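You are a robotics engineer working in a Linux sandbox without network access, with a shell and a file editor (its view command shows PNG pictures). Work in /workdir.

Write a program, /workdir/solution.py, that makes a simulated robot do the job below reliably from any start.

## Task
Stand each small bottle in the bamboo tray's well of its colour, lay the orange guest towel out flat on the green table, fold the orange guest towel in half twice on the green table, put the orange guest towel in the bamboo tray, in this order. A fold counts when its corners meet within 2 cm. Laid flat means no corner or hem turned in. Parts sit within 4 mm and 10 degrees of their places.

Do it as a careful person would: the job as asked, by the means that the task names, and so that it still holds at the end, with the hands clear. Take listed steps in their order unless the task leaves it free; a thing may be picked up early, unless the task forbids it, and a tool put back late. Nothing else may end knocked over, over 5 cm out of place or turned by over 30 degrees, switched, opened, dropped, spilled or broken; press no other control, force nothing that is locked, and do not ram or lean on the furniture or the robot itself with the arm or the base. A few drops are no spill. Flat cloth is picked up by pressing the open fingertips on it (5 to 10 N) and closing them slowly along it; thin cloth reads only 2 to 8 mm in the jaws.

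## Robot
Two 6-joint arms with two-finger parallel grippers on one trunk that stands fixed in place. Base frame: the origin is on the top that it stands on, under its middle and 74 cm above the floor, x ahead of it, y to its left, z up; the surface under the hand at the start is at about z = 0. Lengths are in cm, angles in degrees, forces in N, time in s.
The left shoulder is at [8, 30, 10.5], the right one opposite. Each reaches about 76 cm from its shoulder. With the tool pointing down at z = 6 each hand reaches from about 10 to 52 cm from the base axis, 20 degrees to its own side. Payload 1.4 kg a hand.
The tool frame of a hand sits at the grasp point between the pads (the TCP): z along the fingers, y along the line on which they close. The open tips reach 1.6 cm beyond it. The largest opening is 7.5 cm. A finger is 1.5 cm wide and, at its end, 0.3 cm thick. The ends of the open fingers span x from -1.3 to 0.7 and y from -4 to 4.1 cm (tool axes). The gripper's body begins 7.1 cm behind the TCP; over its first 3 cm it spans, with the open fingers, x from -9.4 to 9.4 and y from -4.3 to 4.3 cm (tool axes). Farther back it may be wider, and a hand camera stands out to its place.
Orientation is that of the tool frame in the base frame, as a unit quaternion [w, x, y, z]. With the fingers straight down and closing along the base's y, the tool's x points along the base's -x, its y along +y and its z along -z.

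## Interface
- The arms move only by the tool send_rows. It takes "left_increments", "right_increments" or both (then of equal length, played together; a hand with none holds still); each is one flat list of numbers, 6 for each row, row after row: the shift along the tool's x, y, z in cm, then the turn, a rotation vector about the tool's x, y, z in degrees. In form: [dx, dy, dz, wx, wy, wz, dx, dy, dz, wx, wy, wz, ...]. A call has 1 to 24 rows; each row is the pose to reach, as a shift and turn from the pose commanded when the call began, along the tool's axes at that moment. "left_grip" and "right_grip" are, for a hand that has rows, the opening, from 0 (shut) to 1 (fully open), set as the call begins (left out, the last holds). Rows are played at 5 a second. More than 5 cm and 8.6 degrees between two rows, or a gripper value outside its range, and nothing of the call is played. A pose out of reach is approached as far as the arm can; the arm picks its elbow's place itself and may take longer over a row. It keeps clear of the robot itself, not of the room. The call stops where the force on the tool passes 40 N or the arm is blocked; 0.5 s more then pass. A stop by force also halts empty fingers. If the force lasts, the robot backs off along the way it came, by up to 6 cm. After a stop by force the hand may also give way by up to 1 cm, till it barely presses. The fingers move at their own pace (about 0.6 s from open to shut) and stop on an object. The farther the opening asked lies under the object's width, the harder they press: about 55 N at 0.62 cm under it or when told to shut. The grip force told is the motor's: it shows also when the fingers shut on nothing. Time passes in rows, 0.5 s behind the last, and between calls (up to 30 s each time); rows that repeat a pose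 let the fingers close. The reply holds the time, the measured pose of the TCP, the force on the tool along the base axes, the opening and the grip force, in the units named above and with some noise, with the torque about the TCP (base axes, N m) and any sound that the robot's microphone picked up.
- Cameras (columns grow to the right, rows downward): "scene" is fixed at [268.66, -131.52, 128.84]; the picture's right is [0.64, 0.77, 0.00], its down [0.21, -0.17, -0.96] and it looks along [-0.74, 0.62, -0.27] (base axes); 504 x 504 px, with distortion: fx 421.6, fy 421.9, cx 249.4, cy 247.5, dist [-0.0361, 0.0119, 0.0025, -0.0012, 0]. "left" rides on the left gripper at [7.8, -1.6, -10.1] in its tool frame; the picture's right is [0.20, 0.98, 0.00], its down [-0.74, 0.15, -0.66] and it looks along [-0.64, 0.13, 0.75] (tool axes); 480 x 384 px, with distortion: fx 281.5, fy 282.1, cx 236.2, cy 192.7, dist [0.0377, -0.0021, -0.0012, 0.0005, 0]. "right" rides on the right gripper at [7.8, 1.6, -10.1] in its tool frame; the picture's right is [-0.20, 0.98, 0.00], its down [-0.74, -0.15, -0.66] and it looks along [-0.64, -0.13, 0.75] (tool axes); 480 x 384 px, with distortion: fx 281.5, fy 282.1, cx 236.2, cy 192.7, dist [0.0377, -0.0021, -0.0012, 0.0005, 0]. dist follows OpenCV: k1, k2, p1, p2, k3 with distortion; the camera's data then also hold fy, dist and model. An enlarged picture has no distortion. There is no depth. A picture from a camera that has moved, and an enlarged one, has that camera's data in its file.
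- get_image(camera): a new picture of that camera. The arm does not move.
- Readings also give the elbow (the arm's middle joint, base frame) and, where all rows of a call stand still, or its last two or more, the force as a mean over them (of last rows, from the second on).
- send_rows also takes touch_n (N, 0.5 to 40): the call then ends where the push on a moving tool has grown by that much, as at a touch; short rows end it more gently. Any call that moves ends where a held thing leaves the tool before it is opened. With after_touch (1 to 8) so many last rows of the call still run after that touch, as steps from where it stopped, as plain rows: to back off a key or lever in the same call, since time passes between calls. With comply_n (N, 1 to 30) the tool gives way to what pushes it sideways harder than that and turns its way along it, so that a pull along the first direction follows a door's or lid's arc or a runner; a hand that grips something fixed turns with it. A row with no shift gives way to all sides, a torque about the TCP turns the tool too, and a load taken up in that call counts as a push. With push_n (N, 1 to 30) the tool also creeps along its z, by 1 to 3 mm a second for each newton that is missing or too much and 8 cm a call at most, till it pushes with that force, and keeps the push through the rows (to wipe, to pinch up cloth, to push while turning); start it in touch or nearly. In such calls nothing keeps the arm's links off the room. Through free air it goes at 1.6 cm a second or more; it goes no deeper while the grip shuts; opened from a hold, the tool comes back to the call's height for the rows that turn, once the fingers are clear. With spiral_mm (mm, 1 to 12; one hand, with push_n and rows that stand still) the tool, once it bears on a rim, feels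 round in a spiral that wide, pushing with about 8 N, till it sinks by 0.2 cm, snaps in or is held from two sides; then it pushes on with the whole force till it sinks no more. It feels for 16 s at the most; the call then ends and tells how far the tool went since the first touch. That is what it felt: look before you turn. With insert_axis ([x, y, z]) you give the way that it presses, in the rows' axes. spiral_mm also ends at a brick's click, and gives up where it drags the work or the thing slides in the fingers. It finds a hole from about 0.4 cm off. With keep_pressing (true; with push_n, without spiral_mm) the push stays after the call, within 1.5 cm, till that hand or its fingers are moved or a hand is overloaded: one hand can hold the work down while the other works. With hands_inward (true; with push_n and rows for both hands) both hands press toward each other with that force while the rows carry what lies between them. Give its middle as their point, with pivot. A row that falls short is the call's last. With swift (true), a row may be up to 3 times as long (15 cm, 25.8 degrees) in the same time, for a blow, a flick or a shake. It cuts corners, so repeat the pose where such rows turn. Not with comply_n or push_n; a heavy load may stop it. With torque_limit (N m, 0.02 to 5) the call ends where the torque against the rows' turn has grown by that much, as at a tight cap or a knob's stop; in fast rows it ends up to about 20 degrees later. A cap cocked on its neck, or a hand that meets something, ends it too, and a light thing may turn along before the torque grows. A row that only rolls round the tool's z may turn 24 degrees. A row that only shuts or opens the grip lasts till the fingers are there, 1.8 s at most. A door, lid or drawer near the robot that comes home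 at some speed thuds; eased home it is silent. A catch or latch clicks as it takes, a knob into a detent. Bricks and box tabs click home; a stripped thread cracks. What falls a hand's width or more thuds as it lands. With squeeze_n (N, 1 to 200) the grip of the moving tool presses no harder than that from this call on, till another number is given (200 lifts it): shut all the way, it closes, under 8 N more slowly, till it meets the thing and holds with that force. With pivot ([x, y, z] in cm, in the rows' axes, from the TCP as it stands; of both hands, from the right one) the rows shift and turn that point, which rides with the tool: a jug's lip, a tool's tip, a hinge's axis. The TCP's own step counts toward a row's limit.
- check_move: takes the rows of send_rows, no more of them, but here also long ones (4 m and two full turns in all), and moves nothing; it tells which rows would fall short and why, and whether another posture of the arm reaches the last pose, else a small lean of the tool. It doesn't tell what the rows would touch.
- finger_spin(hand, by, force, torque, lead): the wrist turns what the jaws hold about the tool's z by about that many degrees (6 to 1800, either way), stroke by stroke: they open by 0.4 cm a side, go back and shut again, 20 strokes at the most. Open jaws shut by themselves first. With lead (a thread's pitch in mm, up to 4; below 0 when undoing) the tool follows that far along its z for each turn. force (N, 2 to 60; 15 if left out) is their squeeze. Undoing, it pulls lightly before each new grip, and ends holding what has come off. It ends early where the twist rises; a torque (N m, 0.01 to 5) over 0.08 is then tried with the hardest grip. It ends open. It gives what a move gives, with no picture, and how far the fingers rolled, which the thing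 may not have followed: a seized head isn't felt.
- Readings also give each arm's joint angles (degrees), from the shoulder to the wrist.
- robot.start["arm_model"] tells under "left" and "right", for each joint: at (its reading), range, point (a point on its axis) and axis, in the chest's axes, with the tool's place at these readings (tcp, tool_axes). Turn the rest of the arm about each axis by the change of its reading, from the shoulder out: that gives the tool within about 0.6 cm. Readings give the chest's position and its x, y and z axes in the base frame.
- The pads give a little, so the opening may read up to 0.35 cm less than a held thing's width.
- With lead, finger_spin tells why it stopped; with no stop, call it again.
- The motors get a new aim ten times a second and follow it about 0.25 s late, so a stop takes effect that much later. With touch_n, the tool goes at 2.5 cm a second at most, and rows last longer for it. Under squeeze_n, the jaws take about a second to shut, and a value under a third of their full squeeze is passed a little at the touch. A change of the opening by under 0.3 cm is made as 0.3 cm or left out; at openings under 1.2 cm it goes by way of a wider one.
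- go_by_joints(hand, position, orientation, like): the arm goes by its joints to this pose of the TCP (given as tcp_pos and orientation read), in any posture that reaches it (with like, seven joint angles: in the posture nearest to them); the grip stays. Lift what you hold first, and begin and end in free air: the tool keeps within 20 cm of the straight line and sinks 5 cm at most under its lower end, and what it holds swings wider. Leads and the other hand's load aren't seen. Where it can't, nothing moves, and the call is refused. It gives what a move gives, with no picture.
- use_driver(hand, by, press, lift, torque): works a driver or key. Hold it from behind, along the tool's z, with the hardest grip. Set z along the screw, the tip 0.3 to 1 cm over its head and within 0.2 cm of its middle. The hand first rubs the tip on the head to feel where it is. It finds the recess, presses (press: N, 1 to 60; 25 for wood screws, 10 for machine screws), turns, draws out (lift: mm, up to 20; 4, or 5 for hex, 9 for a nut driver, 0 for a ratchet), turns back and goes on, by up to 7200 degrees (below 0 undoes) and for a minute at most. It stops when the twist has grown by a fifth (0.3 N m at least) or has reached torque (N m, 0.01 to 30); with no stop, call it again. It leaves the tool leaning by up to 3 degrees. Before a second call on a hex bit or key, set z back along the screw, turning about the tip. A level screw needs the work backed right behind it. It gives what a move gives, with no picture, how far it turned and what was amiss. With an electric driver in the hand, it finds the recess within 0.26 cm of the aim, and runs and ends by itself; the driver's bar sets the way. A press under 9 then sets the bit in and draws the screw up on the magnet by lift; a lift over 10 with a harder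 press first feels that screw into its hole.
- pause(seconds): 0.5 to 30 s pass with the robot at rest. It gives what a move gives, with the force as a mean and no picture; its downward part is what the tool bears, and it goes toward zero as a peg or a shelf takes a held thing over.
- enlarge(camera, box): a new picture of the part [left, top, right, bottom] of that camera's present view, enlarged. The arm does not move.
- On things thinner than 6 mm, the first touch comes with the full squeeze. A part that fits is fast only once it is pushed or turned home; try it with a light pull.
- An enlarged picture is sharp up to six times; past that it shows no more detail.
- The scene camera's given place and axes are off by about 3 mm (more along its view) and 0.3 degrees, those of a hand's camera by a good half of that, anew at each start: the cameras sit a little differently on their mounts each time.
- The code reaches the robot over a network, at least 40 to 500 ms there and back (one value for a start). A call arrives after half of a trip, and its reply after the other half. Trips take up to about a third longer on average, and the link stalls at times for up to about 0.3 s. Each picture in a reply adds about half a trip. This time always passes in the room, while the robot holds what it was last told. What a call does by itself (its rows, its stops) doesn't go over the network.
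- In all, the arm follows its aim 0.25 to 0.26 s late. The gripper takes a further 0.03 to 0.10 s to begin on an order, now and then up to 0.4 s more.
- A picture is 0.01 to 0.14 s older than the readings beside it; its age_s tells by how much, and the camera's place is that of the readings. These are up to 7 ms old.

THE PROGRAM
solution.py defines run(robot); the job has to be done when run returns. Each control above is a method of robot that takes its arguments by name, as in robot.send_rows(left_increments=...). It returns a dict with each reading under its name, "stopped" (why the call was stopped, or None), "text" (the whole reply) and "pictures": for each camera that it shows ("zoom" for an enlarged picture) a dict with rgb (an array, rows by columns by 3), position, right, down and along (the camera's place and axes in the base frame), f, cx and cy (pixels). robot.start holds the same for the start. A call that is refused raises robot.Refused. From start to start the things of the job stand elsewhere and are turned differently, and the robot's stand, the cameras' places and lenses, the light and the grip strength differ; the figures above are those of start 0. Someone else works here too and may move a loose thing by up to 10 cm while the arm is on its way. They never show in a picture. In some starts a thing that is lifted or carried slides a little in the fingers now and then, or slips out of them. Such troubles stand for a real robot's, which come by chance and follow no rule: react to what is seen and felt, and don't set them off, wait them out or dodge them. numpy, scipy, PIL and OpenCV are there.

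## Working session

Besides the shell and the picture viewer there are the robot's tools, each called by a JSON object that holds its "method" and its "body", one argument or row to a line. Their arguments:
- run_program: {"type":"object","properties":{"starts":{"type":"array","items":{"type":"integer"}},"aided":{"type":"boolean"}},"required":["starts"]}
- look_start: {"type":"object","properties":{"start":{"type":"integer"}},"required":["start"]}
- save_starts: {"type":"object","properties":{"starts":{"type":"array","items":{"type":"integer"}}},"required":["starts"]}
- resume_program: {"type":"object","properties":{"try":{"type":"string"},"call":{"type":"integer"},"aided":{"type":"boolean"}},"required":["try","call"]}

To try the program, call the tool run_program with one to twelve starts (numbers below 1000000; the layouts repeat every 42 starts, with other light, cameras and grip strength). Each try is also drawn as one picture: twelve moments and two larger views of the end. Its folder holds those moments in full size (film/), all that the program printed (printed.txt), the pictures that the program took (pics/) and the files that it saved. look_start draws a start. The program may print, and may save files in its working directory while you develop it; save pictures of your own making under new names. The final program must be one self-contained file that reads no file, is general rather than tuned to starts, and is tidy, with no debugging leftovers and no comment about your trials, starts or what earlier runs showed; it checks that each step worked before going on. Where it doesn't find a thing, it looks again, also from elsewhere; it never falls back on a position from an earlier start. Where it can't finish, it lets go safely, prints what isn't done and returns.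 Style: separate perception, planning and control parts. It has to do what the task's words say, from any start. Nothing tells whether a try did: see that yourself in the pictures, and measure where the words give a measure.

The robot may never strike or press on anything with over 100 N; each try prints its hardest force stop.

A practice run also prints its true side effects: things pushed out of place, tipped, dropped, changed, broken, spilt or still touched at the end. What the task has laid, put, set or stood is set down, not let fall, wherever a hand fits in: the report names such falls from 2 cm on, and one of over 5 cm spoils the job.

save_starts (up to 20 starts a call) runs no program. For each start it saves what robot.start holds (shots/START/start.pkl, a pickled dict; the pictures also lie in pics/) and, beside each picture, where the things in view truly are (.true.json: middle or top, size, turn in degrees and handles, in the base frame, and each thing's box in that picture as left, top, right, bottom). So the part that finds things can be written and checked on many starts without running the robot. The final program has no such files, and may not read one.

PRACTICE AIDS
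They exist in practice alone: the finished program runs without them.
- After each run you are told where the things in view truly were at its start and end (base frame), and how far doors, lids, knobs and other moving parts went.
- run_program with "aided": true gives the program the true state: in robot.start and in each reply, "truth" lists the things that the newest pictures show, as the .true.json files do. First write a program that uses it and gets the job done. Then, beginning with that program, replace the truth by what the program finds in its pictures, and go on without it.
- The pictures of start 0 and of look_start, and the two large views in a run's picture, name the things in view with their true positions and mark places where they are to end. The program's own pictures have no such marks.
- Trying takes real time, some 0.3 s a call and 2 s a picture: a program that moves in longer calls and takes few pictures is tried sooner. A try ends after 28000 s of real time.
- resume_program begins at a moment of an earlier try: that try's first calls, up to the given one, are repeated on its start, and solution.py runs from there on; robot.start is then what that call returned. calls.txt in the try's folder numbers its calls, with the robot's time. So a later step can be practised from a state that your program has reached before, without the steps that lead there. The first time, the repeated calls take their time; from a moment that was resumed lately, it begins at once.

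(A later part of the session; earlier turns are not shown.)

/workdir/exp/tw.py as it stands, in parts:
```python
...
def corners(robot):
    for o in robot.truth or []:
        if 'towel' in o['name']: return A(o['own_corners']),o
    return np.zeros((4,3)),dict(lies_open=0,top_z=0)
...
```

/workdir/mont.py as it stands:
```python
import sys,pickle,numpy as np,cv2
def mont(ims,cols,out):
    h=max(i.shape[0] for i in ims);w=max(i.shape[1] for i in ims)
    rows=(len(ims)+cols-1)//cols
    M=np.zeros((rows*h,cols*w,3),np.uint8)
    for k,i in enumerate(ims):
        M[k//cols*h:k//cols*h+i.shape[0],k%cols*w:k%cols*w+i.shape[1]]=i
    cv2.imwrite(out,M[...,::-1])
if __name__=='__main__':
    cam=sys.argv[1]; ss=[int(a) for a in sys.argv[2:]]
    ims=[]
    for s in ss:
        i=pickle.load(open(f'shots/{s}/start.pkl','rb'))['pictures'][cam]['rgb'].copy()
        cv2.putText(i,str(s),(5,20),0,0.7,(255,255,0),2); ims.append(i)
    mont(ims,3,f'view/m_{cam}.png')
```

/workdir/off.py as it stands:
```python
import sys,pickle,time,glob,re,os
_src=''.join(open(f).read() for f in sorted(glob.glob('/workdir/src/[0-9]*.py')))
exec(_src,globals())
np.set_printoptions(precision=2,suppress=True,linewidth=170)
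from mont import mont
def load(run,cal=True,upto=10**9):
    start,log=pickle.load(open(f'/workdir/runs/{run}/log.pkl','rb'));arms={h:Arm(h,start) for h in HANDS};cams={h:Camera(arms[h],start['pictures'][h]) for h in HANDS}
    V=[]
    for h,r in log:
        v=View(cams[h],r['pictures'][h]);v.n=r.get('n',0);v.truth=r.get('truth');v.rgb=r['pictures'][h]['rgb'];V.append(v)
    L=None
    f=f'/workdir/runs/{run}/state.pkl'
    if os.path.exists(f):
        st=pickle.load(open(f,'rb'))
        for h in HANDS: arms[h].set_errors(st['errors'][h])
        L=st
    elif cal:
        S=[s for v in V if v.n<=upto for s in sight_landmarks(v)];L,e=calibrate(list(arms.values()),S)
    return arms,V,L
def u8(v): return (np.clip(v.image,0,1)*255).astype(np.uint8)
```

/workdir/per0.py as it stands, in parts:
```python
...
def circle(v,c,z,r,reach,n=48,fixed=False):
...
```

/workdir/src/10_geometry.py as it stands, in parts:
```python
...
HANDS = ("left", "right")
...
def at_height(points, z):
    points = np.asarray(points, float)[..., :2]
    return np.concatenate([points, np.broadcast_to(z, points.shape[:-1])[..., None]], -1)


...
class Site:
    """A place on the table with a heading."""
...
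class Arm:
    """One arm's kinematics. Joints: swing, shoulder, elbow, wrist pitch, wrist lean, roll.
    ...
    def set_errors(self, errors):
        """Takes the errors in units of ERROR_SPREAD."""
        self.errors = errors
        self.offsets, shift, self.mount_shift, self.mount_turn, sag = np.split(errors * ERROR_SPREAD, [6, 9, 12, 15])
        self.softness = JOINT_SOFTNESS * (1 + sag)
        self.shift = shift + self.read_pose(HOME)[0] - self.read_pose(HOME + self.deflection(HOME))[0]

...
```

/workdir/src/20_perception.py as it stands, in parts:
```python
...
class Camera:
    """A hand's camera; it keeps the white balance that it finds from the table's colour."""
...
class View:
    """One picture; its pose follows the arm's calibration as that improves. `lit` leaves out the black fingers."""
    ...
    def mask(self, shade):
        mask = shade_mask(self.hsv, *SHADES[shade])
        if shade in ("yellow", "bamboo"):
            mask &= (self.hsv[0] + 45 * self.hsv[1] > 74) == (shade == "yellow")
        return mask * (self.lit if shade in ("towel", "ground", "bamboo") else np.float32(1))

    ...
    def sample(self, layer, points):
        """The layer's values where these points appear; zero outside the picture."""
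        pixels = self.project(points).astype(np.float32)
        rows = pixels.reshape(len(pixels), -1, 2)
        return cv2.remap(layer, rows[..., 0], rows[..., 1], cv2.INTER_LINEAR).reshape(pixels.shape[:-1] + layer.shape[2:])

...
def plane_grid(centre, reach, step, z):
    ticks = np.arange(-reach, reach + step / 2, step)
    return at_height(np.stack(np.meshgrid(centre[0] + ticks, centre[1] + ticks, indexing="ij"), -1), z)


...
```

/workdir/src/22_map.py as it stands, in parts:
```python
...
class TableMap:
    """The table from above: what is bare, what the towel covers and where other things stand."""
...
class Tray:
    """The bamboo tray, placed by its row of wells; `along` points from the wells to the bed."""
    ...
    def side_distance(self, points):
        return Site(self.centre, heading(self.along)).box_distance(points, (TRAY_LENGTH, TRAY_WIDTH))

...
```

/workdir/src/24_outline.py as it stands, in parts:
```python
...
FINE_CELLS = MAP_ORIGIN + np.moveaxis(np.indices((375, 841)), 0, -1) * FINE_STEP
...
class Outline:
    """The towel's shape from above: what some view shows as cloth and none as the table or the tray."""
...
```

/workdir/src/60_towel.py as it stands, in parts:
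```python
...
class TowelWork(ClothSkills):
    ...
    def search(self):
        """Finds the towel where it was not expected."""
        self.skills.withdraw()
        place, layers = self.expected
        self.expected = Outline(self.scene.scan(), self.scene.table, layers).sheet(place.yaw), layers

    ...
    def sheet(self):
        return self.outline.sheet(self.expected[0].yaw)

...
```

```bash
cd /workdir && sed -n 1,120p src/20_perception.py; cat src/30_planning.py; grep -n "def \|^class " src/50_survey.py
```

```text
# ======================================================================================
# Perception: pictures, bottles, wells and the calibration from them
# ======================================================================================

LOG_CHANNELS = np.array([[1 / 3, -0.5, 1.0], [1 / 3, 1.0, 0.0], [1 / 3, -0.5, -1.0]], np.float32)
TABLE_SHADE = np.array([-0.5, 0.185, 0.075])
COLOURS = {"yellow": (33, 68, 0.56), "green": (92, 150, 0.46), "blue": (200, 245, 0.38),
           "purple": (255, 305, 0.36), "pink": (310, 360, 0.18)}
SHADES = {**COLOURS, "table": (66, 150, 0.12, 0.4, 0.3), "towel": (4, 31, 0.45), "bamboo": (31, 52, 0.3),
          "label": (-1, 70, -1, 0.25, 0.55), "ground": (60, 170, 0.1, 0.7, 0.12)}
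PICTURE_SIZE = np.array([480, 384])


def to_hsv(image):
    return cv2.cvtColor(image, cv2.COLOR_RGB2HSV).transpose(2, 0, 1)


def shade_mask(hsv, hue_low, hue_high, least_saturation, most_saturation=1.1, least_value=0.15):
    hue, saturation, value = hsv
    return ((hue > hue_low) & (hue < hue_high) & (saturation > least_saturation)
            & (saturation < most_saturation) & (value > least_value))


class Camera:
    """A hand's camera; it keeps the white balance that it finds from the table's colour."""

    def __init__(self, arm, picture):
        self.arm = arm
        self.lens = np.array([[picture["f"], 0, picture["cx"]], [0, picture["fy"], picture["cy"]], [0, 0, 1.0]])
        self.distortion = np.array(picture["dist"], float)
        self.table = TABLE_SHADE

    def balanced(self, rgb):
        """The picture with its brightness, warmth and strength of colour set by the table's."""
        logs = np.log((rgb.astype(np.float32) + 3) / 258) @ LOG_CHANNELS
        light, green, warm = np.moveaxis(cv2.blur(logs, (5, 5)), -1, 0)
        table = (light > -1.2) & (green > 0.075) & (green < 0.33) & (np.abs(warm - TABLE_SHADE[2]) < 0.27)
        if table.mean() > 0.04:
            self.table = np.median(logs[table], axis=0)
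        strength = np.clip(TABLE_SHADE[1] / self.table[1], 0.75, 1.8)
        logs = (logs - self.table) * [1, strength, strength] + TABLE_SHADE
        return np.exp(logs @ np.linalg.inv(LOG_CHANNELS)).astype(np.float32)

    def project(self, pose, points):
        local = (np.asarray(points, float) - pose[0]) @ pose[1]
        x, y = np.moveaxis(local[..., :2] / np.maximum(local[..., 2:], 1e-3), -1, 0)
        k1, k2, p1, p2, k3 = self.distortion
        square = np.minimum(x * x + y * y, 2.0)
        radial = 1 + square * (k1 + square * (k2 + square * k3))
        bent = np.stack([x * radial + 2 * p1 * x * y + p2 * (square + 2 * x * x),
                         y * radial + 2 * p2 * x * y + p1 * (square + 2 * y * y)], -1)
        bent[(local[..., 2] < 1) | (square >= 2.0)] = 9.0
        return bent * np.diag(self.lens)[:2] + self.lens[:2, 2]


class View:
    """One picture; its pose follows the arm's calibration as that improves. `lit` leaves out the black fingers."""

    def __init__(self, camera, picture):
        self.camera = camera
        self.joints = camera.arm.picture_joints(picture)
        self.image = camera.balanced(picture["rgb"])
        self.hsv = to_hsv(cv2.GaussianBlur(self.image, (0, 0), 0.7))
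        self.lit = 1 - cv2.dilate(opened(self.hsv[2] < np.where(self.hsv[1] < 0.35, 0.46, 0.3), 4).astype(np.float32), round_kernel(3))

    @property
    def pose(self):
        return self.camera.arm.camera(self.joints)

    def mask(self, shade):
        mask = shade_mask(self.hsv, *SHADES[shade])
        if shade in ("yellow", "bamboo"):
            mask &= (self.hsv[0] + 45 * self.hsv[1] > 74) == (shade == "yellow")
        return mask * (self.lit if shade in ("towel", "ground", "bamboo") else np.float32(1))

    def project(self, points):
        return self.camera.project(self.pose, points)

    def on_plane(self, pixels, z):
        place, axes = self.pose
        flat = cv2.undistortPoints(np.array(pixels, float).reshape(-1, 1, 2), self.camera.lens, self.camera.distortion)
        rays = np.column_stack([flat[:, 0], np.ones(len(flat))]) @ axes.T
        points = place + rays * (z - place[2]) / np.minimum(rays[:, 2:], -1e-3)
        return points.reshape(np.shape(pixels)[:-1] + (3,))

    def sample(self, layer, points):
        """The layer's values where these points appear; zero outside the picture."""
        pixels = self.project(points).astype(np.float32)
        rows = pixels.reshape(len(pixels), -1, 2)
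        return cv2.remap(layer, rows[..., 0], rows[..., 1], cv2.INTER_LINEAR).reshape(pixels.shape[:-1] + layer.shape[2:])

    def patches(self, shade, z, least_pixels=12):
        """Where the patches of a shade lie on a level plane, within the arms' reach."""
        joined = cv2.dilate(self.mask(shade).astype(np.uint8), np.ones((5, 5), np.uint8))
        count, labels, _, centres = cv2.connectedComponentsWithStats(joined)
        sizes = np.bincount(labels.ravel(), self.mask(shade).ravel(), count)
        places = [self.on_plane(centres[i], z) for i in np.argsort(-sizes)[:4] if sizes[i] >= least_pixels]
        return [place for place in places if 0 < place[0] < 70 and abs(place[1]) < 75]


def plane_grid(centre, reach, step, z):
    ticks = np.arange(-reach, reach + step / 2, step)
    return at_height(np.stack(np.meshgrid(centre[0] + ticks, centre[1] + ticks, indexing="ij"), -1), z)


def disc_kernel(inner, outer, step):
    ticks = np.arange(-round(outer / step), round(outer / step) + 1) * step
    radii = np.hypot(*np.meshgrid(ticks, ticks))
    kernel = ((radii >= inner) & (radii <= outer)).astype(np.float32)
    return kernel / kernel.sum()


def fit_circle(view, centre, radius, usable=None, rays=48):
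    """Moves a level circle onto the edge near it; gives its centre and the share of it that fits."""
    spokes = at_height(direction(np.arange(rays) * 360 / rays), 0)
    model = np.column_stack([spokes[:, :2], np.ones(rays)])
    growth, index = 0.0, np.arange(rays)
    for reach in (0.3, 0.24, 0.22):
        ticks = np.linspace(-reach, reach, 25)

# ======================================================================================
# Planning: where to look from and how to get there
# ======================================================================================

TRAVEL_FLOOR, TRAVEL_GAP, HOVER = 9.0, 2.0, 13.0
PARKED = np.array([0.0, -5.0, 95.0, 80.0, 0.0, 0.0])
LOADED_SHOULDER = -25.0
JOINT_COST = np.array([1.5, 1.5, 1.2, 1.0, 1.0, 0.7])


def nearest_hand(place):
    return "left" if place[1] > 0 else "right"


def parked(hand):
    return PARKED + [25 * SIDE[hand], 0, 0, 0, 0, 0]


def joint_distance(first, second):
    return norm((first - second) * JOINT_COST)


def plan_travel(start, goal, clearance, random):
    """A joint path that keeps clear; near its ends the gap may be as small as it is there."""
    ends = np.array([start, goal])
    end_gaps = clearance(ends)

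    def is_clear(joints):
        needed = np.minimum((end_gaps - 0.3 + 0.03 * joint_distance(joints[:, None], ends)).min(axis=1), TRAVEL_GAP)
        return clearance(joints) >= needed

    share = random.uniform(size=(400, 2, 1))
    nodes = start + share[:, 0] * (goal - start)
    nodes[:, 1:4] += share[:, 1] * (PARKED - nodes)[:, 1:4]
    nodes = np.clip(nodes + random.normal(size=(400, 6)) * np.linspace(2, 40, 400)[:, None], JOINT_LOW + 3, JOINT_HIGH - 3)
    nodes = np.vstack([ends, nodes[is_clear(nodes)][::2]])
    costs = joint_distance(nodes[:, None], nodes) + 5
    for _ in range(1500):
        previous = dijkstra(costs, indices=1, return_predecessors=True)[1]
        if previous[0] < 0:
            break
        route = [0]
        while route[-1] != 1:
            route.append(previous[route[-1]])
        legs = [np.linspace(nodes[a], nodes[b], 3 + int(costs[a, b] / 4)) for a, b in zip(route, route[1:])]
        blocked = [(a, b) for a, b, leg in zip(route, route[1:], legs) if not is_clear(leg).all()]
        if not blocked:
            return np.vstack(legs)
        for a, b in blocked:
            costs[a, b] = costs[b, a] = np.inf
    raise Setback("no clear way for the arm")


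def view_candidates(arm, targets, distances, steepness, clearance, random, count=30000):
    """Postures that aim the camera at the targets from above, at least `steepness` degrees steep."""
    targets = np.atleast_2d(targets)
    low, high = random.uniform(size=(2, count, 1)) ** 2 * 0.5
    aims = targets.mean(axis=0) + (low + high) * (targets[random.integers(len(targets), size=count)] - targets.mean(axis=0))
    slants = np.degrees(np.arccos(random.uniform(np.sin(np.radians(steepness)), 1, count)))
    sight = turn(2, random.uniform(0, 360, count)) @ turn(1, 180 - slants) @ turn(2, random.uniform(0, 360, count))
    places = aims - sight[..., 2] * random.uniform(*distances, (count, 1))
    cameras = sight @ turn(1, random.uniform(-25, 25, count)) @ turn(0, random.uniform(-26, 12, count))
    axes = cameras @ arm.camera_axes.T
    joints = arm.solve(places - axes @ arm.camera_place, axes)
    joints = joints[(arm.joint_margin(joints) > 5) & (joints[:, 1] > LOADED_SHOULDER)][:2500]
    return joints[clearance(joints) > TRAVEL_GAP][:900]


def visibility(camera, joints, targets, opening=FULL_OPENING, hiding=None):
    """For each posture and target: is it inside the picture, with no finger or sphere before it?"""
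    arm = camera.arm
    places, axes = arm.camera(joints)
    pixels = camera.project((places[:, None], axes), targets)
    shown = ((pixels > 14) & (pixels < [PICTURE_SIZE[0] - 14, 285])).all(axis=-1)
    spheres = arm.spheres(joints, opening)[2][:, :10]
    if hiding is not None:
        spheres = np.concatenate([spheres, np.broadcast_to(hiding, (len(joints),) + hiding.shape)], axis=1)
    rays, centres = targets - places[:, None], spheres[..., :3] - places[:, None]
    along = unit(rays) @ np.swapaxes(centres, 1, 2)
    hidden = (norm(centres)[:, None] ** 2 - along ** 2 < (spheres[:, None, :, 3] + 0.25) ** 2) & (along > 0)
    return shown & ~(hidden & (along < norm(rays)[..., None])).any(axis=-1)


def sharpness(arm, joints, targets):
    """For each posture and target, how finely the table shows there; 1 is straight down from 30 cm."""
    rays = arm.camera(joints)[0][:, None] - targets
    return 30 * rays[..., 2] / norm(rays) ** 2


def diverse(joints, count, start):
    """Postures that differ from each other as much as possible, in a short order."""
    chosen = [int(joint_distance(joints, start).argmin())]
    while len(chosen) < min(count, len(joints)):
        chosen.append(int(norm((joints[:, None] - joints[chosen]) / joints.std(axis=0)).min(axis=1).argmax()))
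    tour = [chosen.pop(0)]
    while chosen:
        tour.append(chosen.pop(int(joint_distance(joints[chosen], joints[tour[-1]]).argmin())))
    return joints[tour]
7:def persist(step, attempts, recover=None):
20:class Scene:
23:    def __init__(self, skills):
28:    def blocks(self, without=None):
34:    def is_seated(self, colour):
38:    def cover(self, hand, cells, most, distances=(35, 60)):
49:    def scan(self):
58:    def study(self, hand, places, count, distances, steepness):
67:    def survey(self):
88:    def sight_wells(self, views, reach):
99:    def find_tray(self):
115:    def check_wells(self):
131:    def find_bottle(self, colour, scan):
150:    def review(self):
160:    def map_middle(self):
```

```bash
cd /workdir && cat t54.py t55.py t53.py; sed -n 20,56p src/50_survey.py; sed -n 95,173p src/50_survey.py; ls runs | tail -30; grep -h "" runs/053_start16/printed.txt | head -40
```

```text
"""fold 1 error budget from the logs: t54.py run:n_review ..."""
from off import *
A=np.array
def tw(v):
    o=[o for o in v['truth'] or [] if 'towel' in o['name']];return A(o[0]['own_corners']) if o else None
for arg in sys.argv[1:]:
    run,n=arg.split(':');n=int(n);run='053_start'+run if '_' not in run else run
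    start,log=pickle.load(open(f'runs/{run}/log.pkl','rb'));st=pickle.load(open(f'runs/{run}/state.pkl','rb'));T=pickle.load(open(f'runs/{run}/trace.pkl','rb'))
    arms={h:Arm(h,start) for h in HANDS}
    for h in HANDS: arms[h].set_errors(st['errors'][h])
    tips=lambda r,h:fingertips(*arms[h].pose(arms[h].read_joints(*tool_reading(r,h))))
    rel=[t for t in T if t[0]<n and abs(t[2].get('left_grip',0)-.48)<.01 and abs(t[2].get('right_grip',0)-.48)<.01][-1][0]
    shut=[t for t in T if t[0]<rel and t[2].get('left_grip',1)==0 and t[2].get('right_grip',1)==0][-1]
    R={t[0]:t[3] for t in T};r=R[rel-1]
    C0=[tw(v) for h,v in log if v['n']<shut[0] and tw(v) is not None][-1];C1=[tw(v) for h,v in log if v['n']<rel and tw(v) is not None][-1];C2=[tw(v) for h,v in log if rel<v['n']<=n and tw(v) is not None][-1]
    i=np.argsort(C0[:,0]);near=sorted(i[:2],key=lambda j:-C0[j,1]);far=sorted(i[2:],key=lambda j:-C0[j,1])
    F=Site(np.zeros(2),heading(C0[far].mean(0)-C0[near].mean(0)));f=lambda p:'(%5.1f %4.1f)'%tuple(F.local(p))
    for h,a,b in zip(HANDS,near,far):
        print(run[9:].ljust(3),h[0],'pinch',f(tips(shut[3],h)-C0[a]),'pulled',f(C1[b]-C0[b]),'then',f(C2[b]-C1[b]),'tips-bot',f(tips(r,h)-C1[b]),'z%.1f'%tips(r,h)[2],'flap',f(C2[a]-tips(r,h)),'=',f(C2[a]-C2[b]),'zc %.1f %.1f'%(C2[a,2],C2[b,2]),'at',C2[b,:2].round())
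"""true corners at each picture where they changed: t55.py run a b"""
import sys,pickle,numpy as np
np.set_printoptions(precision=1,suppress=True,linewidth=170)
run,a,b=sys.argv[1],int(sys.argv[2]),int(sys.argv[3]);run='053_start'+run if '_' not in run else run
st,log=pickle.load(open(f'runs/{run}/log.pkl','rb'));last=0
for h,v in log:
    o=[o for o in v['truth'] or [] if 'towel' in o['name']]
    if a<=v['n']<=b and o:
        C=np.array(o[0]['own_corners'])
        if np.abs(C-last).max()>.15: print(v['n'],h[0],C.tolist(),o[0]['top_z'])
        last=C
print({k:x for k,x in o[0].items()} if len(sys.argv)>4 else '')
"""rectified close-ups round the true corners: t53.py "[(run,nlo,nhi,cornerindex),..]" """
from off import *
A=np.array
ims=[];cache={}
for run,a,b,ci in eval(sys.argv[1]):
    if run not in cache: cache={run:load(run)}
    arms,V,L=cache[run]
    for v in V:
        if a<=v.n<=b:
            o=[o for o in v.truth or [] if 'towel' in o['name']]
            if not o: continue
            C=A(o[0]['own_corners'])
            for c in ci:
                g=plane_grid(C[c],6,.05,0.8)[::-1,::-1]
                if v.sample(v.lit,g).mean()<.7: continue
                im=np.ascontiguousarray((np.clip(v.sample(v.image,g),0,1)*255).astype(np.uint8))
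                for i,p in enumerate(C):
                    q=v.on_plane(v.project(p),.8);u=np.round([(C[c][1]+6-q[1])*20,(C[c][0]+6-q[0])*20]).astype(int);cv2.circle(im,tuple(u.tolist()),2,(255,255,255) if p[2]>.6 else (0,0,255),-1)
                cv2.putText(im,f'{run[9:]} {v.n} h{v.pose[0][2]:.0f}',(2,12),0,.4,(255,255,255),1);ims.append(im)
mont(ims,6,'view/m.png')
class Scene:
    """What the robot knows of the table, and the looking that keeps it up to date."""

    def __init__(self, skills):
        self.skills = skills
        self.table = self.tray = None
        self.bottles = {}

    def blocks(self, without=None):
        bottles = [bottle.block() for colour, bottle in self.bottles.items() if colour != without]
        if without is None or self.bottles[without].stands:
            return [self.table.clutter, self.tray.block] + bottles
        return [self.table.clutter.without(self.bottles[without].block(), 5.5).without(self.tray.block, 2.5), self.tray.walls] + bottles

    def is_seated(self, colour):
        bottle = self.bottles[colour]
        return bottle.stands and norm(bottle.foot - at_height(self.tray.wells[colour], TRAY_FLOOR)) < 0.9

    def cover(self, hand, cells, most, distances=(35, 60)):
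        """Views by one hand that together show as many of these points as they can."""
        joints, shown, fineness = self.skills.viewpoints(hand, cells, distances, 45)
        shown &= fineness > 0.3
        views = []
        while len(views) < most and shown.sum(axis=1).max(initial=0) > len(cells) / 80:
            best = (shown.sum(axis=1) / len(cells) - joint_distance(joints, self.skills.joints(hand)) / 6000).argmax()
            views.append(self.skills.view_from(hand, joints[best]))
            shown = shown & ~shown[best]
        return views

    def scan(self):
        """Views of the whole workspace, each arm covering its own side."""
        views = []
        for hand in HANDS:
            cells = at_height(np.mgrid[6:66:4, -8:72:4].reshape(2, -1).T * [1, SIDE[hand]], 0)
            views += self.cover(hand, cells[norm(cells - self.skills.arms[hand].base) > 14], 5)
            self.skills.park(hand)
        return views
            if seen is not None:
                pairs.append((well[:2], seen[:2]))
        return np.array(pairs).reshape(-1, 2, 2)

    def find_tray(self):
        """Looks for the row of wells again; bottles that stand in it have moved with it."""
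        seated = [colour for colour in COLOURS if self.is_seated(colour)]
        for spread in (5, 12):
            wells = np.array(list(self.tray.wells.values()))
            hand = nearest_hand(wells.mean(axis=0))
            around = (wells[[0, -1], None] + at_height(spread * direction(np.arange(0, 360, 90)), 0)).reshape(-1, 3)
            views = self.study(hand, np.vstack([wells, around]), 3, (22, 45), 50)
            self.skills.park(hand)
            move = fit_plane_move(self.sight_wells(views, 13))
            if move is not None:
                self.tray = Tray({colour: at_height(move(well), TRAY_TOP) for colour, well in self.tray.wells.items()}, views)
                self.bottles.update({colour: Bottle(at_height(self.tray.wells[colour], TRAY_FLOOR), UP) for colour in seated})
                return views
        raise Setback("the wells are not to be seen")

    def check_wells(self):
        """Looks for each bottle whose cap does not show over its well."""
        missing = set(COLOURS)
        for _ in range(2):
            views = self.find_tray()
            for view, colour in itertools.product(views, list(missing)):
                well = self.tray.wells[colour]
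                cap = find_cap(view, colour, TRAY_FLOOR + BOTTLE_HEIGHT, well, 2.0)
                if cap is not None and norm((cap - well)[:2]) < 0.9:
                    missing.discard(colour)
            if not missing:
                return
        scan = self.scan()
        for colour in missing:
            self.find_bottle(colour, scan)

    def find_bottle(self, colour, scan):
        """Looks for a bottle where it last was, then wherever its colour shows."""
        last = self.bottles[colour].point(GRIP_HEIGHT)
        patches = [place for view in scan for place in view.patches(colour, 3.0, 25)]
        places = [last] + sorted(patches, key=lambda place: norm(place - last))
        for _ in range(4):
            if not places:
                break
            place, hand = places[0], nearest_hand(places[0])
            targets = np.vstack([plane_grid(place, 4, 4, z).reshape(-1, 3) for z in (0, BOTTLE_HEIGHT)])
            views = self.study(hand, targets, 4, (20, 36), 58)
            self.skills.park(hand)
            bottle = views and (find_standing_bottle(views, colour, place) or find_lying_bottle(views, colour, place))
            if bottle:
                self.bottles[colour] = bottle
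                return
            places = [other for other in places if norm((other - place)[:2]) > 6]
        raise Setback(f"the {colour} bottle is not to be seen")

    def review(self):
        """Maps the table anew and looks for the tray and for each bottle that is not where it was."""
        scan = self.scan()
        self.table = TableMap(scan)
        self.find_tray()
        for colour, bottle in self.bottles.items():
            caps = [find_cap(view, colour, bottle.cap[2], bottle.cap, 2.0) for view in scan if bottle.stands]
            if not self.is_seated(colour) and not any(cap is not None and norm(cap - bottle.cap) < 0.5 for cap in caps):
                self.find_bottle(colour, scan)

    def map_middle(self):
        """Maps the table between the arms anew, with second looks at what has not shown."""
        views, cells = [], at_height(np.mgrid[8:64:2, -50:51:2].reshape(2, -1).T, 0)
        cells = cells[(self.table.inside(cells) > -1) | (cells[:, 0] < 30)]
        for most in (3, 2, 1):
            for hand in HANDS:
                own = cells[cells[:, 1] * SIDE[hand] > -4]
                if len(own) > 5:
                    views += self.cover(hand, own, most)
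                    self.skills.park(hand)
            self.table = TableMap(views)
            cells = self.table.unseen[::5]
            cells = cells[(cells[:, 0] > 13) & (np.abs(cells[:, 1]) < 45) & (self.tray.side_distance(cells) > 0)]
        return views
045_start1
045_start14
045_start17
045_start26
045_start3
045_start32
045_start39
045_start8
046_start1
046_start14
046_start3
046_start8
047_start1
048_start8
049_start1
050_start1
051_start1
052_start1
053_start0
053_start11
053_start16
053_start20
053_start22
053_start28
053_start29
053_start32
053_start37
053_start39
053_start4
053_start7
bottles done 280 558.2
site [38.   7.5] 0
  c2+1 c3+1 w 0.25 0.42 span 31.6 n389 t732 S0>0 0.85 sz [35.3 26.1] rag 4.9
  c2+1 c1+0 w 0.2 0.25 STOPPED 399 stopped in row 5 (right hand): the held thing left the tool; the commanded pose is now the
Trying again: the towel has slipped from the fingers.
 n421 t790 S0>0 0.54 sz [27.8 17.6] rag 7.2
  c2+13 c0+6 w 0.75 0.28 span 31.2 n480 t894 S0>0 0.43 sz [22.5 23.3] rag 3.8
  c2+12 c1+1 w 0.0 0.23 Trying again: the pinch did not take the towel.
 n510 t948 S0>0 0.44 sz [29.8 15.6] rag 6.1
  c0+4 c1+8 w 0.55 0.2 span 31.7 n575 t1058 S0>0 0.77 sz [38.3 22.3] rag 5.2
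  c1+9 c2+1 w 0.4 0.35 span 27.6 n627 t1153 S0>0 0.55 sz [27.6 22.5] rag 4.4
  c0+1 c3+9 w 0.3 0.33 span 24.7 n669 t1231 S0>0 0.78 sz [34.3 28.4] rag 1.9
  c3+11 c2+2 w 0.42 0.3 span 25.8 n717 t1322 S0>0 0.29 sz [ 6.8 36.6] rag 4.6
  c0+6 c2+1 w 0.3 0.33 span 31.6 n779 t1435 S0>0 0.45 sz [30.4 18.5] rag 4.0
  c2+1 c1+1 w 0.3 0.25 span 25.7 n822 t1523 S0>1 0.99 sz [43.3 27.5] rag 0.7
  fold pull 13 [-0.1 -0.1][-0.3  0.3]w 0.28 0.25 [-13.4  -0.6][-12.1  -0.9] n856 t1591 S1>0 0.52 sz [21.2 28.1] rag 2.0 at [38.  6.] 6 err [ 2. -3.] 4 off (0.0 -1.6) (-1.8 1.5) d 2.3
  c3+20 c1+21 w 0.4 0.8 span 25.9 n896 t1669 S0>0 0.35 sz [15.2 28.3] rag 1.2
  c3+5 c0+8 w 0.42 0.3 span 25.4 n942 t1750 S0>0 0.52 sz [21.9 27.9] rag 0.5
FAILED 942 Setback('the towel does not come to lie as it should') ['run:2505', 'run:2097']
```

```bash
cd /workdir && cat > ds.py <<'EOF'
"""builds ds/RUN.pkl: the pictures of each towel review with the truth. ds.py run..."""
import sys,pickle,re,os,glob,numpy as np
os.makedirs('ds',exist_ok=True)
for run in sys.argv[1:]:
    run=os.path.basename(run.rstrip('/'))
    if not os.path.exists(f'runs/{run}/trace.pkl'): continue
    txt=open(f'runs/{run}/printed.txt').read()
    revs=[(int(a),int(b),int(c)) for a,b,c in re.findall(r' n(\d+) t\d+ S(\d)>(\d)',txt)]
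    if not revs: continue
    start,log=pickle.load(open(f'runs/{run}/log.pkl','rb'));st=pickle.load(open(f'runs/{run}/state.pkl','rb'));T=pickle.load(open(f'runs/{run}/trace.pkl','rb'))
    m=re.search(r'bottles done (\d+)',txt);n0=int(m[1]) if m else 0
    first=min(int(f[-7:-4]) if f[-8]=='_' else int(f[-8:-4]) for f in glob.glob(f'runs/{run}/pics/o_*.png'))
    grips=[t[0] for t in T if min(t[2].get('left_grip',1),t[2].get('right_grip',1))<.9]
    out=[];prev=first
    for n,a,b in revs:
        lo=max([g for g in grips if g<n]+[prev]);prev=n
        out.append(dict(n=n,was=a,now=b,views=[(h,r) for h,r in log if lo<r['n']<=n]))
    site=re.search(r'site \[(.*)\] (-?\d+)',txt)
    pickle.dump(dict(start={k:v for k,v in start.items() if k!='truth'},state=st,table=[(h,r) for h,r in log if n0<r['n']<=first],reviews=out,site=(np.array(site[1].split(),float),float(site[2]))),open(f'ds/{run}.pkl','wb'))
    print(run,[(r['n'],r['was'],r['now'],len(r['views'])) for r in out])
EOF
python3 ds.py runs/053_start* ; du -sh ds; cat > dsl.py <<'EOF'
from off import *
A=np.array
def reviews(pattern='*',want=lambda r:True):
    for f in sorted(glob.glob(f'/workdir/ds/{pattern}.pkl')):
        D=pickle.load(open(f,'rb'));R=[r for r in D['reviews'] if want(r)]
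        if not R: continue
        start=D['start'];arms={h:Arm(h,start) for h in HANDS};cams={h:Camera(arms[h],start['pictures'][h]) for h in HANDS}
        for h in HANDS: arms[h].set_errors(D['state']['errors'][h])
        mk=lambda L:[View(cams[h],r['pictures'][h]) for h,r in L]
        tv=mk(D['table']);table=TableMap(tv);tray=Tray(D['state']['wells'],tv)
        for r in R:
            T=[o for h,v in r['views'] for o in v['truth'] or [] if 'towel' in o['name']]
            if not T: continue
            yield dict(r,run=os.path.basename(f)[:-4],V=mk(r['views']),table=table,tray=tray,arms=arms,C=A(T[-1]['own_corners']),truth=T[-1],site=Site(*D['site']),state=D['state'])
def picture(o,marks=(),half=26,ppc=8,text='',c=None,extra=()):
    c=o.border.mean(0) if c is None else c;g=plane_grid(c,half,1/ppc,.3)[::-1,::-1]
    best=max(o.views,key=lambda v:v.sample(v.mask('towel'),at_height(FINE_CELLS[o.mask][::50],.3)).sum())
    im=np.ascontiguousarray((np.clip(best.sample(best.image,g),0,1)*255).astype(np.uint8))
    px=lambda p:np.round(np.stack([(c[1]+half-A(p)[...,1])*ppc,(c[0]+half-A(p)[...,0])*ppc],-1)).astype(np.int32)
    for p,h in zip(px(o.border[::2]),o.from_ground(o.border[::2])>.8):
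        if 0<=p.min() and p.max()<len(im): im[p[1],p[0]]=(255,0,255) if h else (0,0,255)
    for i,p in enumerate(marks): cv2.circle(im,tuple(px(p).tolist()),2,(0,0,0),-1)
    for p in extra: cv2.circle(im,tuple(px(p).tolist()),4,(255,255,255),1)
    cv2.putText(im,text,(3,14),0,.45,(255,255,255),1);return im
EOF
cat > t56.py <<'EOF'
from dsl import *
ims=[]
for r in reviews('053*'):
    layers={0:1,1:2,2:2,3:4}[r['was']]
    if r['was']==0 and r['truth']['lies_open']<.9: continue
    o=Outline(r['V'],r['table'],layers);S=o.sheet(r['site'].yaw+20*(r['was']>1))
    print(r['run'],r['n'],r['was'],r['now'],r['truth']['lies_open'],r['truth']['top_z'],S.size.round(1),round(S.raggedness,1),'hid',len(o.hidden),'clut %.1f'%r['table'].clutter.side_distance(o.border).min())
    if r['now']<=r['was'] and r['now']!=2: ims.append(picture(o,r['C'],text=f"{r['run'][9:]} {r['n']} S{r['was']} {r['truth']['lies_open']}",extra=[c.tip for c in S.corners.values()]))
mont(ims,4,'view/m.png')
EOF
export OMP_NUM_THREADS=1; time python3 t56.py
```

```text
053_start0 [(375, 0, 0, 2), (410, 0, 1, 2), (435, 1, 2, 2), (457, 2, 2, 2), (492, 2, 3, 2), (527, 3, 4, 2)]
053_start11 [(367, 0, 0, 2), (403, 0, 1, 3), (437, 1, 0, 5), (479, 0, 0, 3), (503, 0, 0, 3), (524, 0, 0, 2), (548, 0, 0, 3), (569, 0, 0, 2), (593, 0, 0, 3), (623, 0, 0, 5), (644, 0, 0, 2), (668, 0, 0, 3), (689, 0, 0, 2)]
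053_start16 [(389, 0, 0, 3), (421, 0, 0, 5), (480, 0, 0, 5), (510, 0, 0, 5), (575, 0, 0, 3), (627, 0, 0, 3), (669, 0, 0, 5), (717, 0, 0, 5), (779, 0, 0, 5), (822, 0, 1, 3), (856, 1, 0, 5), (896, 0, 0, 3), (942, 0, 0, 3)]
053_start22 [(507, 0, 0, 2), (531, 0, 0, 3), (566, 0, 0, 3), (602, 0, 0, 3), (642, 0, 1, 3), (666, 1, 2, 2), (688, 2, 2, 2), (731, 2, 3, 5), (766, 3, 4, 2)]
053_start28 [(357, 0, 0, 3), (423, 0, 0, 5), (467, 0, 0, 5), (509, 0, 0, 3), (555, 0, 0, 5), (585, 0, 0, 5), (624, 0, 0, 3), (669, 0, 1, 5), (696, 1, 2, 3), (718, 2, 2, 2), (758, 2, 3, 2), (796, 3, 4, 3)]
053_start32 [(388, 0, 0, 5), (449, 0, 0, 3), (490, 0, 0, 5), (537, 0, 0, 2), (584, 0, 0, 5), (622, 0, 0, 2), (673, 0, 0, 5), (713, 0, 0, 4), (766, 0, 0, 5), (804, 0, 0, 3), (854, 0, 0, 5), (886, 0, 0, 5), (940, 0, 0, 4)]
053_start37 [(498, 0, 0, 2), (540, 0, 1, 3), (564, 1, 0, 3), (600, 0, 0, 2), (638, 0, 1, 3), (671, 1, 0, 5), (710, 0, 0, 2), (751, 0, 0, 3), (790, 0, 0, 3), (829, 0, 0, 3), (872, 0, 0, 4), (961, 0, 0, 13), (1050, 0, 0, 12)]
053_start39 [(437, 0, 0, 5), (469, 0, 0, 3), (515, 0, 1, 5), (542, 1, 2, 3), (574, 2, 2, 5), (594, 2, 2, 4), (613, 2, 2, 4), (651, 2, 0, 3), (699, 0, 0, 5), (746, 0, 0, 5), (791, 0, 0, 5), (821, 0, 1, 5), (854, 1, 2, 5)]
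053_start4 [(596, 0, 0, 3), (635, 0, 0, 3), (673, 0, 0, 3), (714, 0, 0, 3), (750, 0, 0, 2), (790, 0, 0, 4), (828, 0, 0, 3), (870, 0, 1, 4), (895, 1, 2, 2), (917, 2, 2, 2), (953, 2, 3, 2), (988, 3, 4, 2)]
053_start7 [(383, 0, 0, 3), (421, 0, 1, 3), (445, 1, 2, 2), (467, 2, 2, 2), (499, 2, 3, 2), (543, 3, 0, 5), (605, 0, 0, 17), (665, 0, 0, 17), (725, 0, 0, 17), (779, 0, 0, 15), (798, 0, 0, 5), (814, 0, 0, 4), (830, 0, 0, 4)]
342M	ds
053_start0 410 0 1 1.0 1.5 [43.9 27.5] 0.3 hid 0 clut 3.6
053_start0 435 1 2 0.52 2.2 [21.  28.5] 0.9 hid 0 clut 7.0
053_start0 457 2 2 0.52 2.2 [21.3 28.7] 0.7 hid 0 clut 3.9
053_start0 492 2 3 0.28 3.2 [22.1 14.5] 0.7 hid 0 clut 9.2
053_start0 527 3 4 0.26 4.2 [22.  14.7] 0.6 hid 0 clut -8.9
053_start11 403 0 1 0.98 1.5 [43.4 27. ] 1.0 hid 0 clut 1.2
053_start11 437 1 0 0.52 2.5 [20.7 28.1] 1.3 hid 31 clut -0.9
053_start16 822 0 1 0.99 1.7 [43.3 27.5] 0.7 hid 0 clut 3.5
053_start16 856 1 0 0.52 2.1 [21.2 28.1] 2.0 hid 17 clut 0.3
053_start22 642 0 1 1.0 1.3 [43.7 27.6] 0.4 hid 0 clut 3.9
053_start22 666 1 2 0.52 2.0 [22.1 28.4] 1.1 hid 0 clut 2.2
053_start22 688 2 2 0.53 2.3 [21.8 27.6] 1.4 hid 0 clut 3.6
053_start22 731 2 3 0.28 4.0 [21.2 14.1] 1.2 hid 8 clut 2.7
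053_start22 766 3 4 0.27 4.5 [22.4 13.7] 1.2 hid 4 clut -9.7
053_start28 467 0 0 1.0 1.4 [43.4 27.6] 1.7 hid 151 clut 0.8
053_start28 555 0 0 0.92 2.9 [42.1 27.3] 4.2 hid 85 clut 1.3
053_start28 585 0 0 0.99 1.0 [42.7 27. ] 1.3 hid 101 clut 0.9
053_start28 669 0 1 1.0 1.7 [43.4 27.7] 0.8 hid 140 clut 1.2
053_start28 696 1 2 0.52 2.3 [21.2 28.1] 0.4 hid 0 clut 4.2
053_start28 718 2 2 0.51 2.1 [21.  27.6] 0.7 hid 0 clut 2.4
053_start28 758 2 3 0.28 4.1 [21.5 14.5] 0.5 hid 0 clut 4.5
053_start28 796 3 4 0.26 4.6 [29.2 18.5] 2.8 hid 4 clut -6.4
053_start37 540 0 1 0.99 1.4 [42.8 27.4] 0.8 hid 0 clut 5.4
053_start37 564 1 0 1.0 0.9 [42.2 26.8] 0.9 hid 0 clut 4.5
053_start37 638 0 1 1.0 1.3 [43.2 27.3] 0.6 hid 0 clut 0.2
053_start37 671 1 0 0.52 2.2 [20.8 27.4] 2.2 hid 63 clut -2.3
053_start39 515 0 1 1.0 1.1 [42.6 27.1] 0.8 hid 139 clut 2.5
053_start39 542 1 2 0.52 2.3 [21.5 27.8] 0.4 hid 0 clut 3.6
053_start39 574 2 2 0.51 2.3 [21.1 27.3] 0.7 hid 28 clut 1.1
053_start39 594 2 2 0.51 2.3 [21.1 26.9] 0.9 hid 0 clut 1.8
053_start39 613 2 2 0.51 2.3 [21.  27.5] 1.1 hid 4 clut 1.4
053_start39 651 2 0 0.79 2.2 [33.5 26.6] 1.3 hid 0 clut 4.4
053_start39 699 0 0 1.0 2.0 [42.1 27.5] 1.4 hid 168 clut -0.1
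053_start39 791 0 0 1.0 0.7 [42.7 27. ] 3.6 hid 186 clut 1.7
053_start39 821 0 1 0.98 0.9 [42.7 26.9] 1.0 hid 154 clut 1.7
053_start39 854 1 2 0.52 2.4 [21.  27.3] 0.9 hid 9 clut 2.1
053_start4 635 0 0 1.0 1.4 [43.8 27.3] 1.0 hid 0 clut 3.3
053_start4 714 0 0 0.92 2.6 [41.4 27.7] 5.5 hid 0 clut 4.0
053_start4 790 0 0 0.96 3.1 [42.5 27.1] 2.0 hid 0 clut 1.6
053_start4 870 0 1 1.0 1.4 [43.8 27.5] 0.6 hid 0 clut 3.9
053_start4 895 1 2 0.53 2.2 [21.4 29.1] 0.9 hid 0 clut 4.6
053_start4 917 2 2 0.52 4.1 [20.6 28.5] 0.8 hid 0 clut 3.5
053_start4 953 2 3 0.28 3.2 [22.  14.1] 0.3 hid 0 clut 9.2
053_start4 988 3 4 0.26 4.3 [14.2 21.8] 0.4 hid 0 clut -9.5
053_start7 421 0 1 1.0 1.2 [43.6 27.8] 0.7 hid 0 clut 5.1
053_start7 445 1 2 0.52 2.4 [21.3 28.1] 1.2 hid 2 clut 2.6
053_start7 467 2 2 0.52 2.2 [21.3 27.8] 0.9 hid 0 clut 3.5
053_start7 499 2 3 0.28 3.9 [22.  14.8] 0.4 hid 0 clut 2.1
053_start7 543 3 0 0.26 4.3 [29.4 19.3] 4.4 hid 5 clut -6.4
real	0m36.964s
user	0m36.183s
sys	0m1.301s
```

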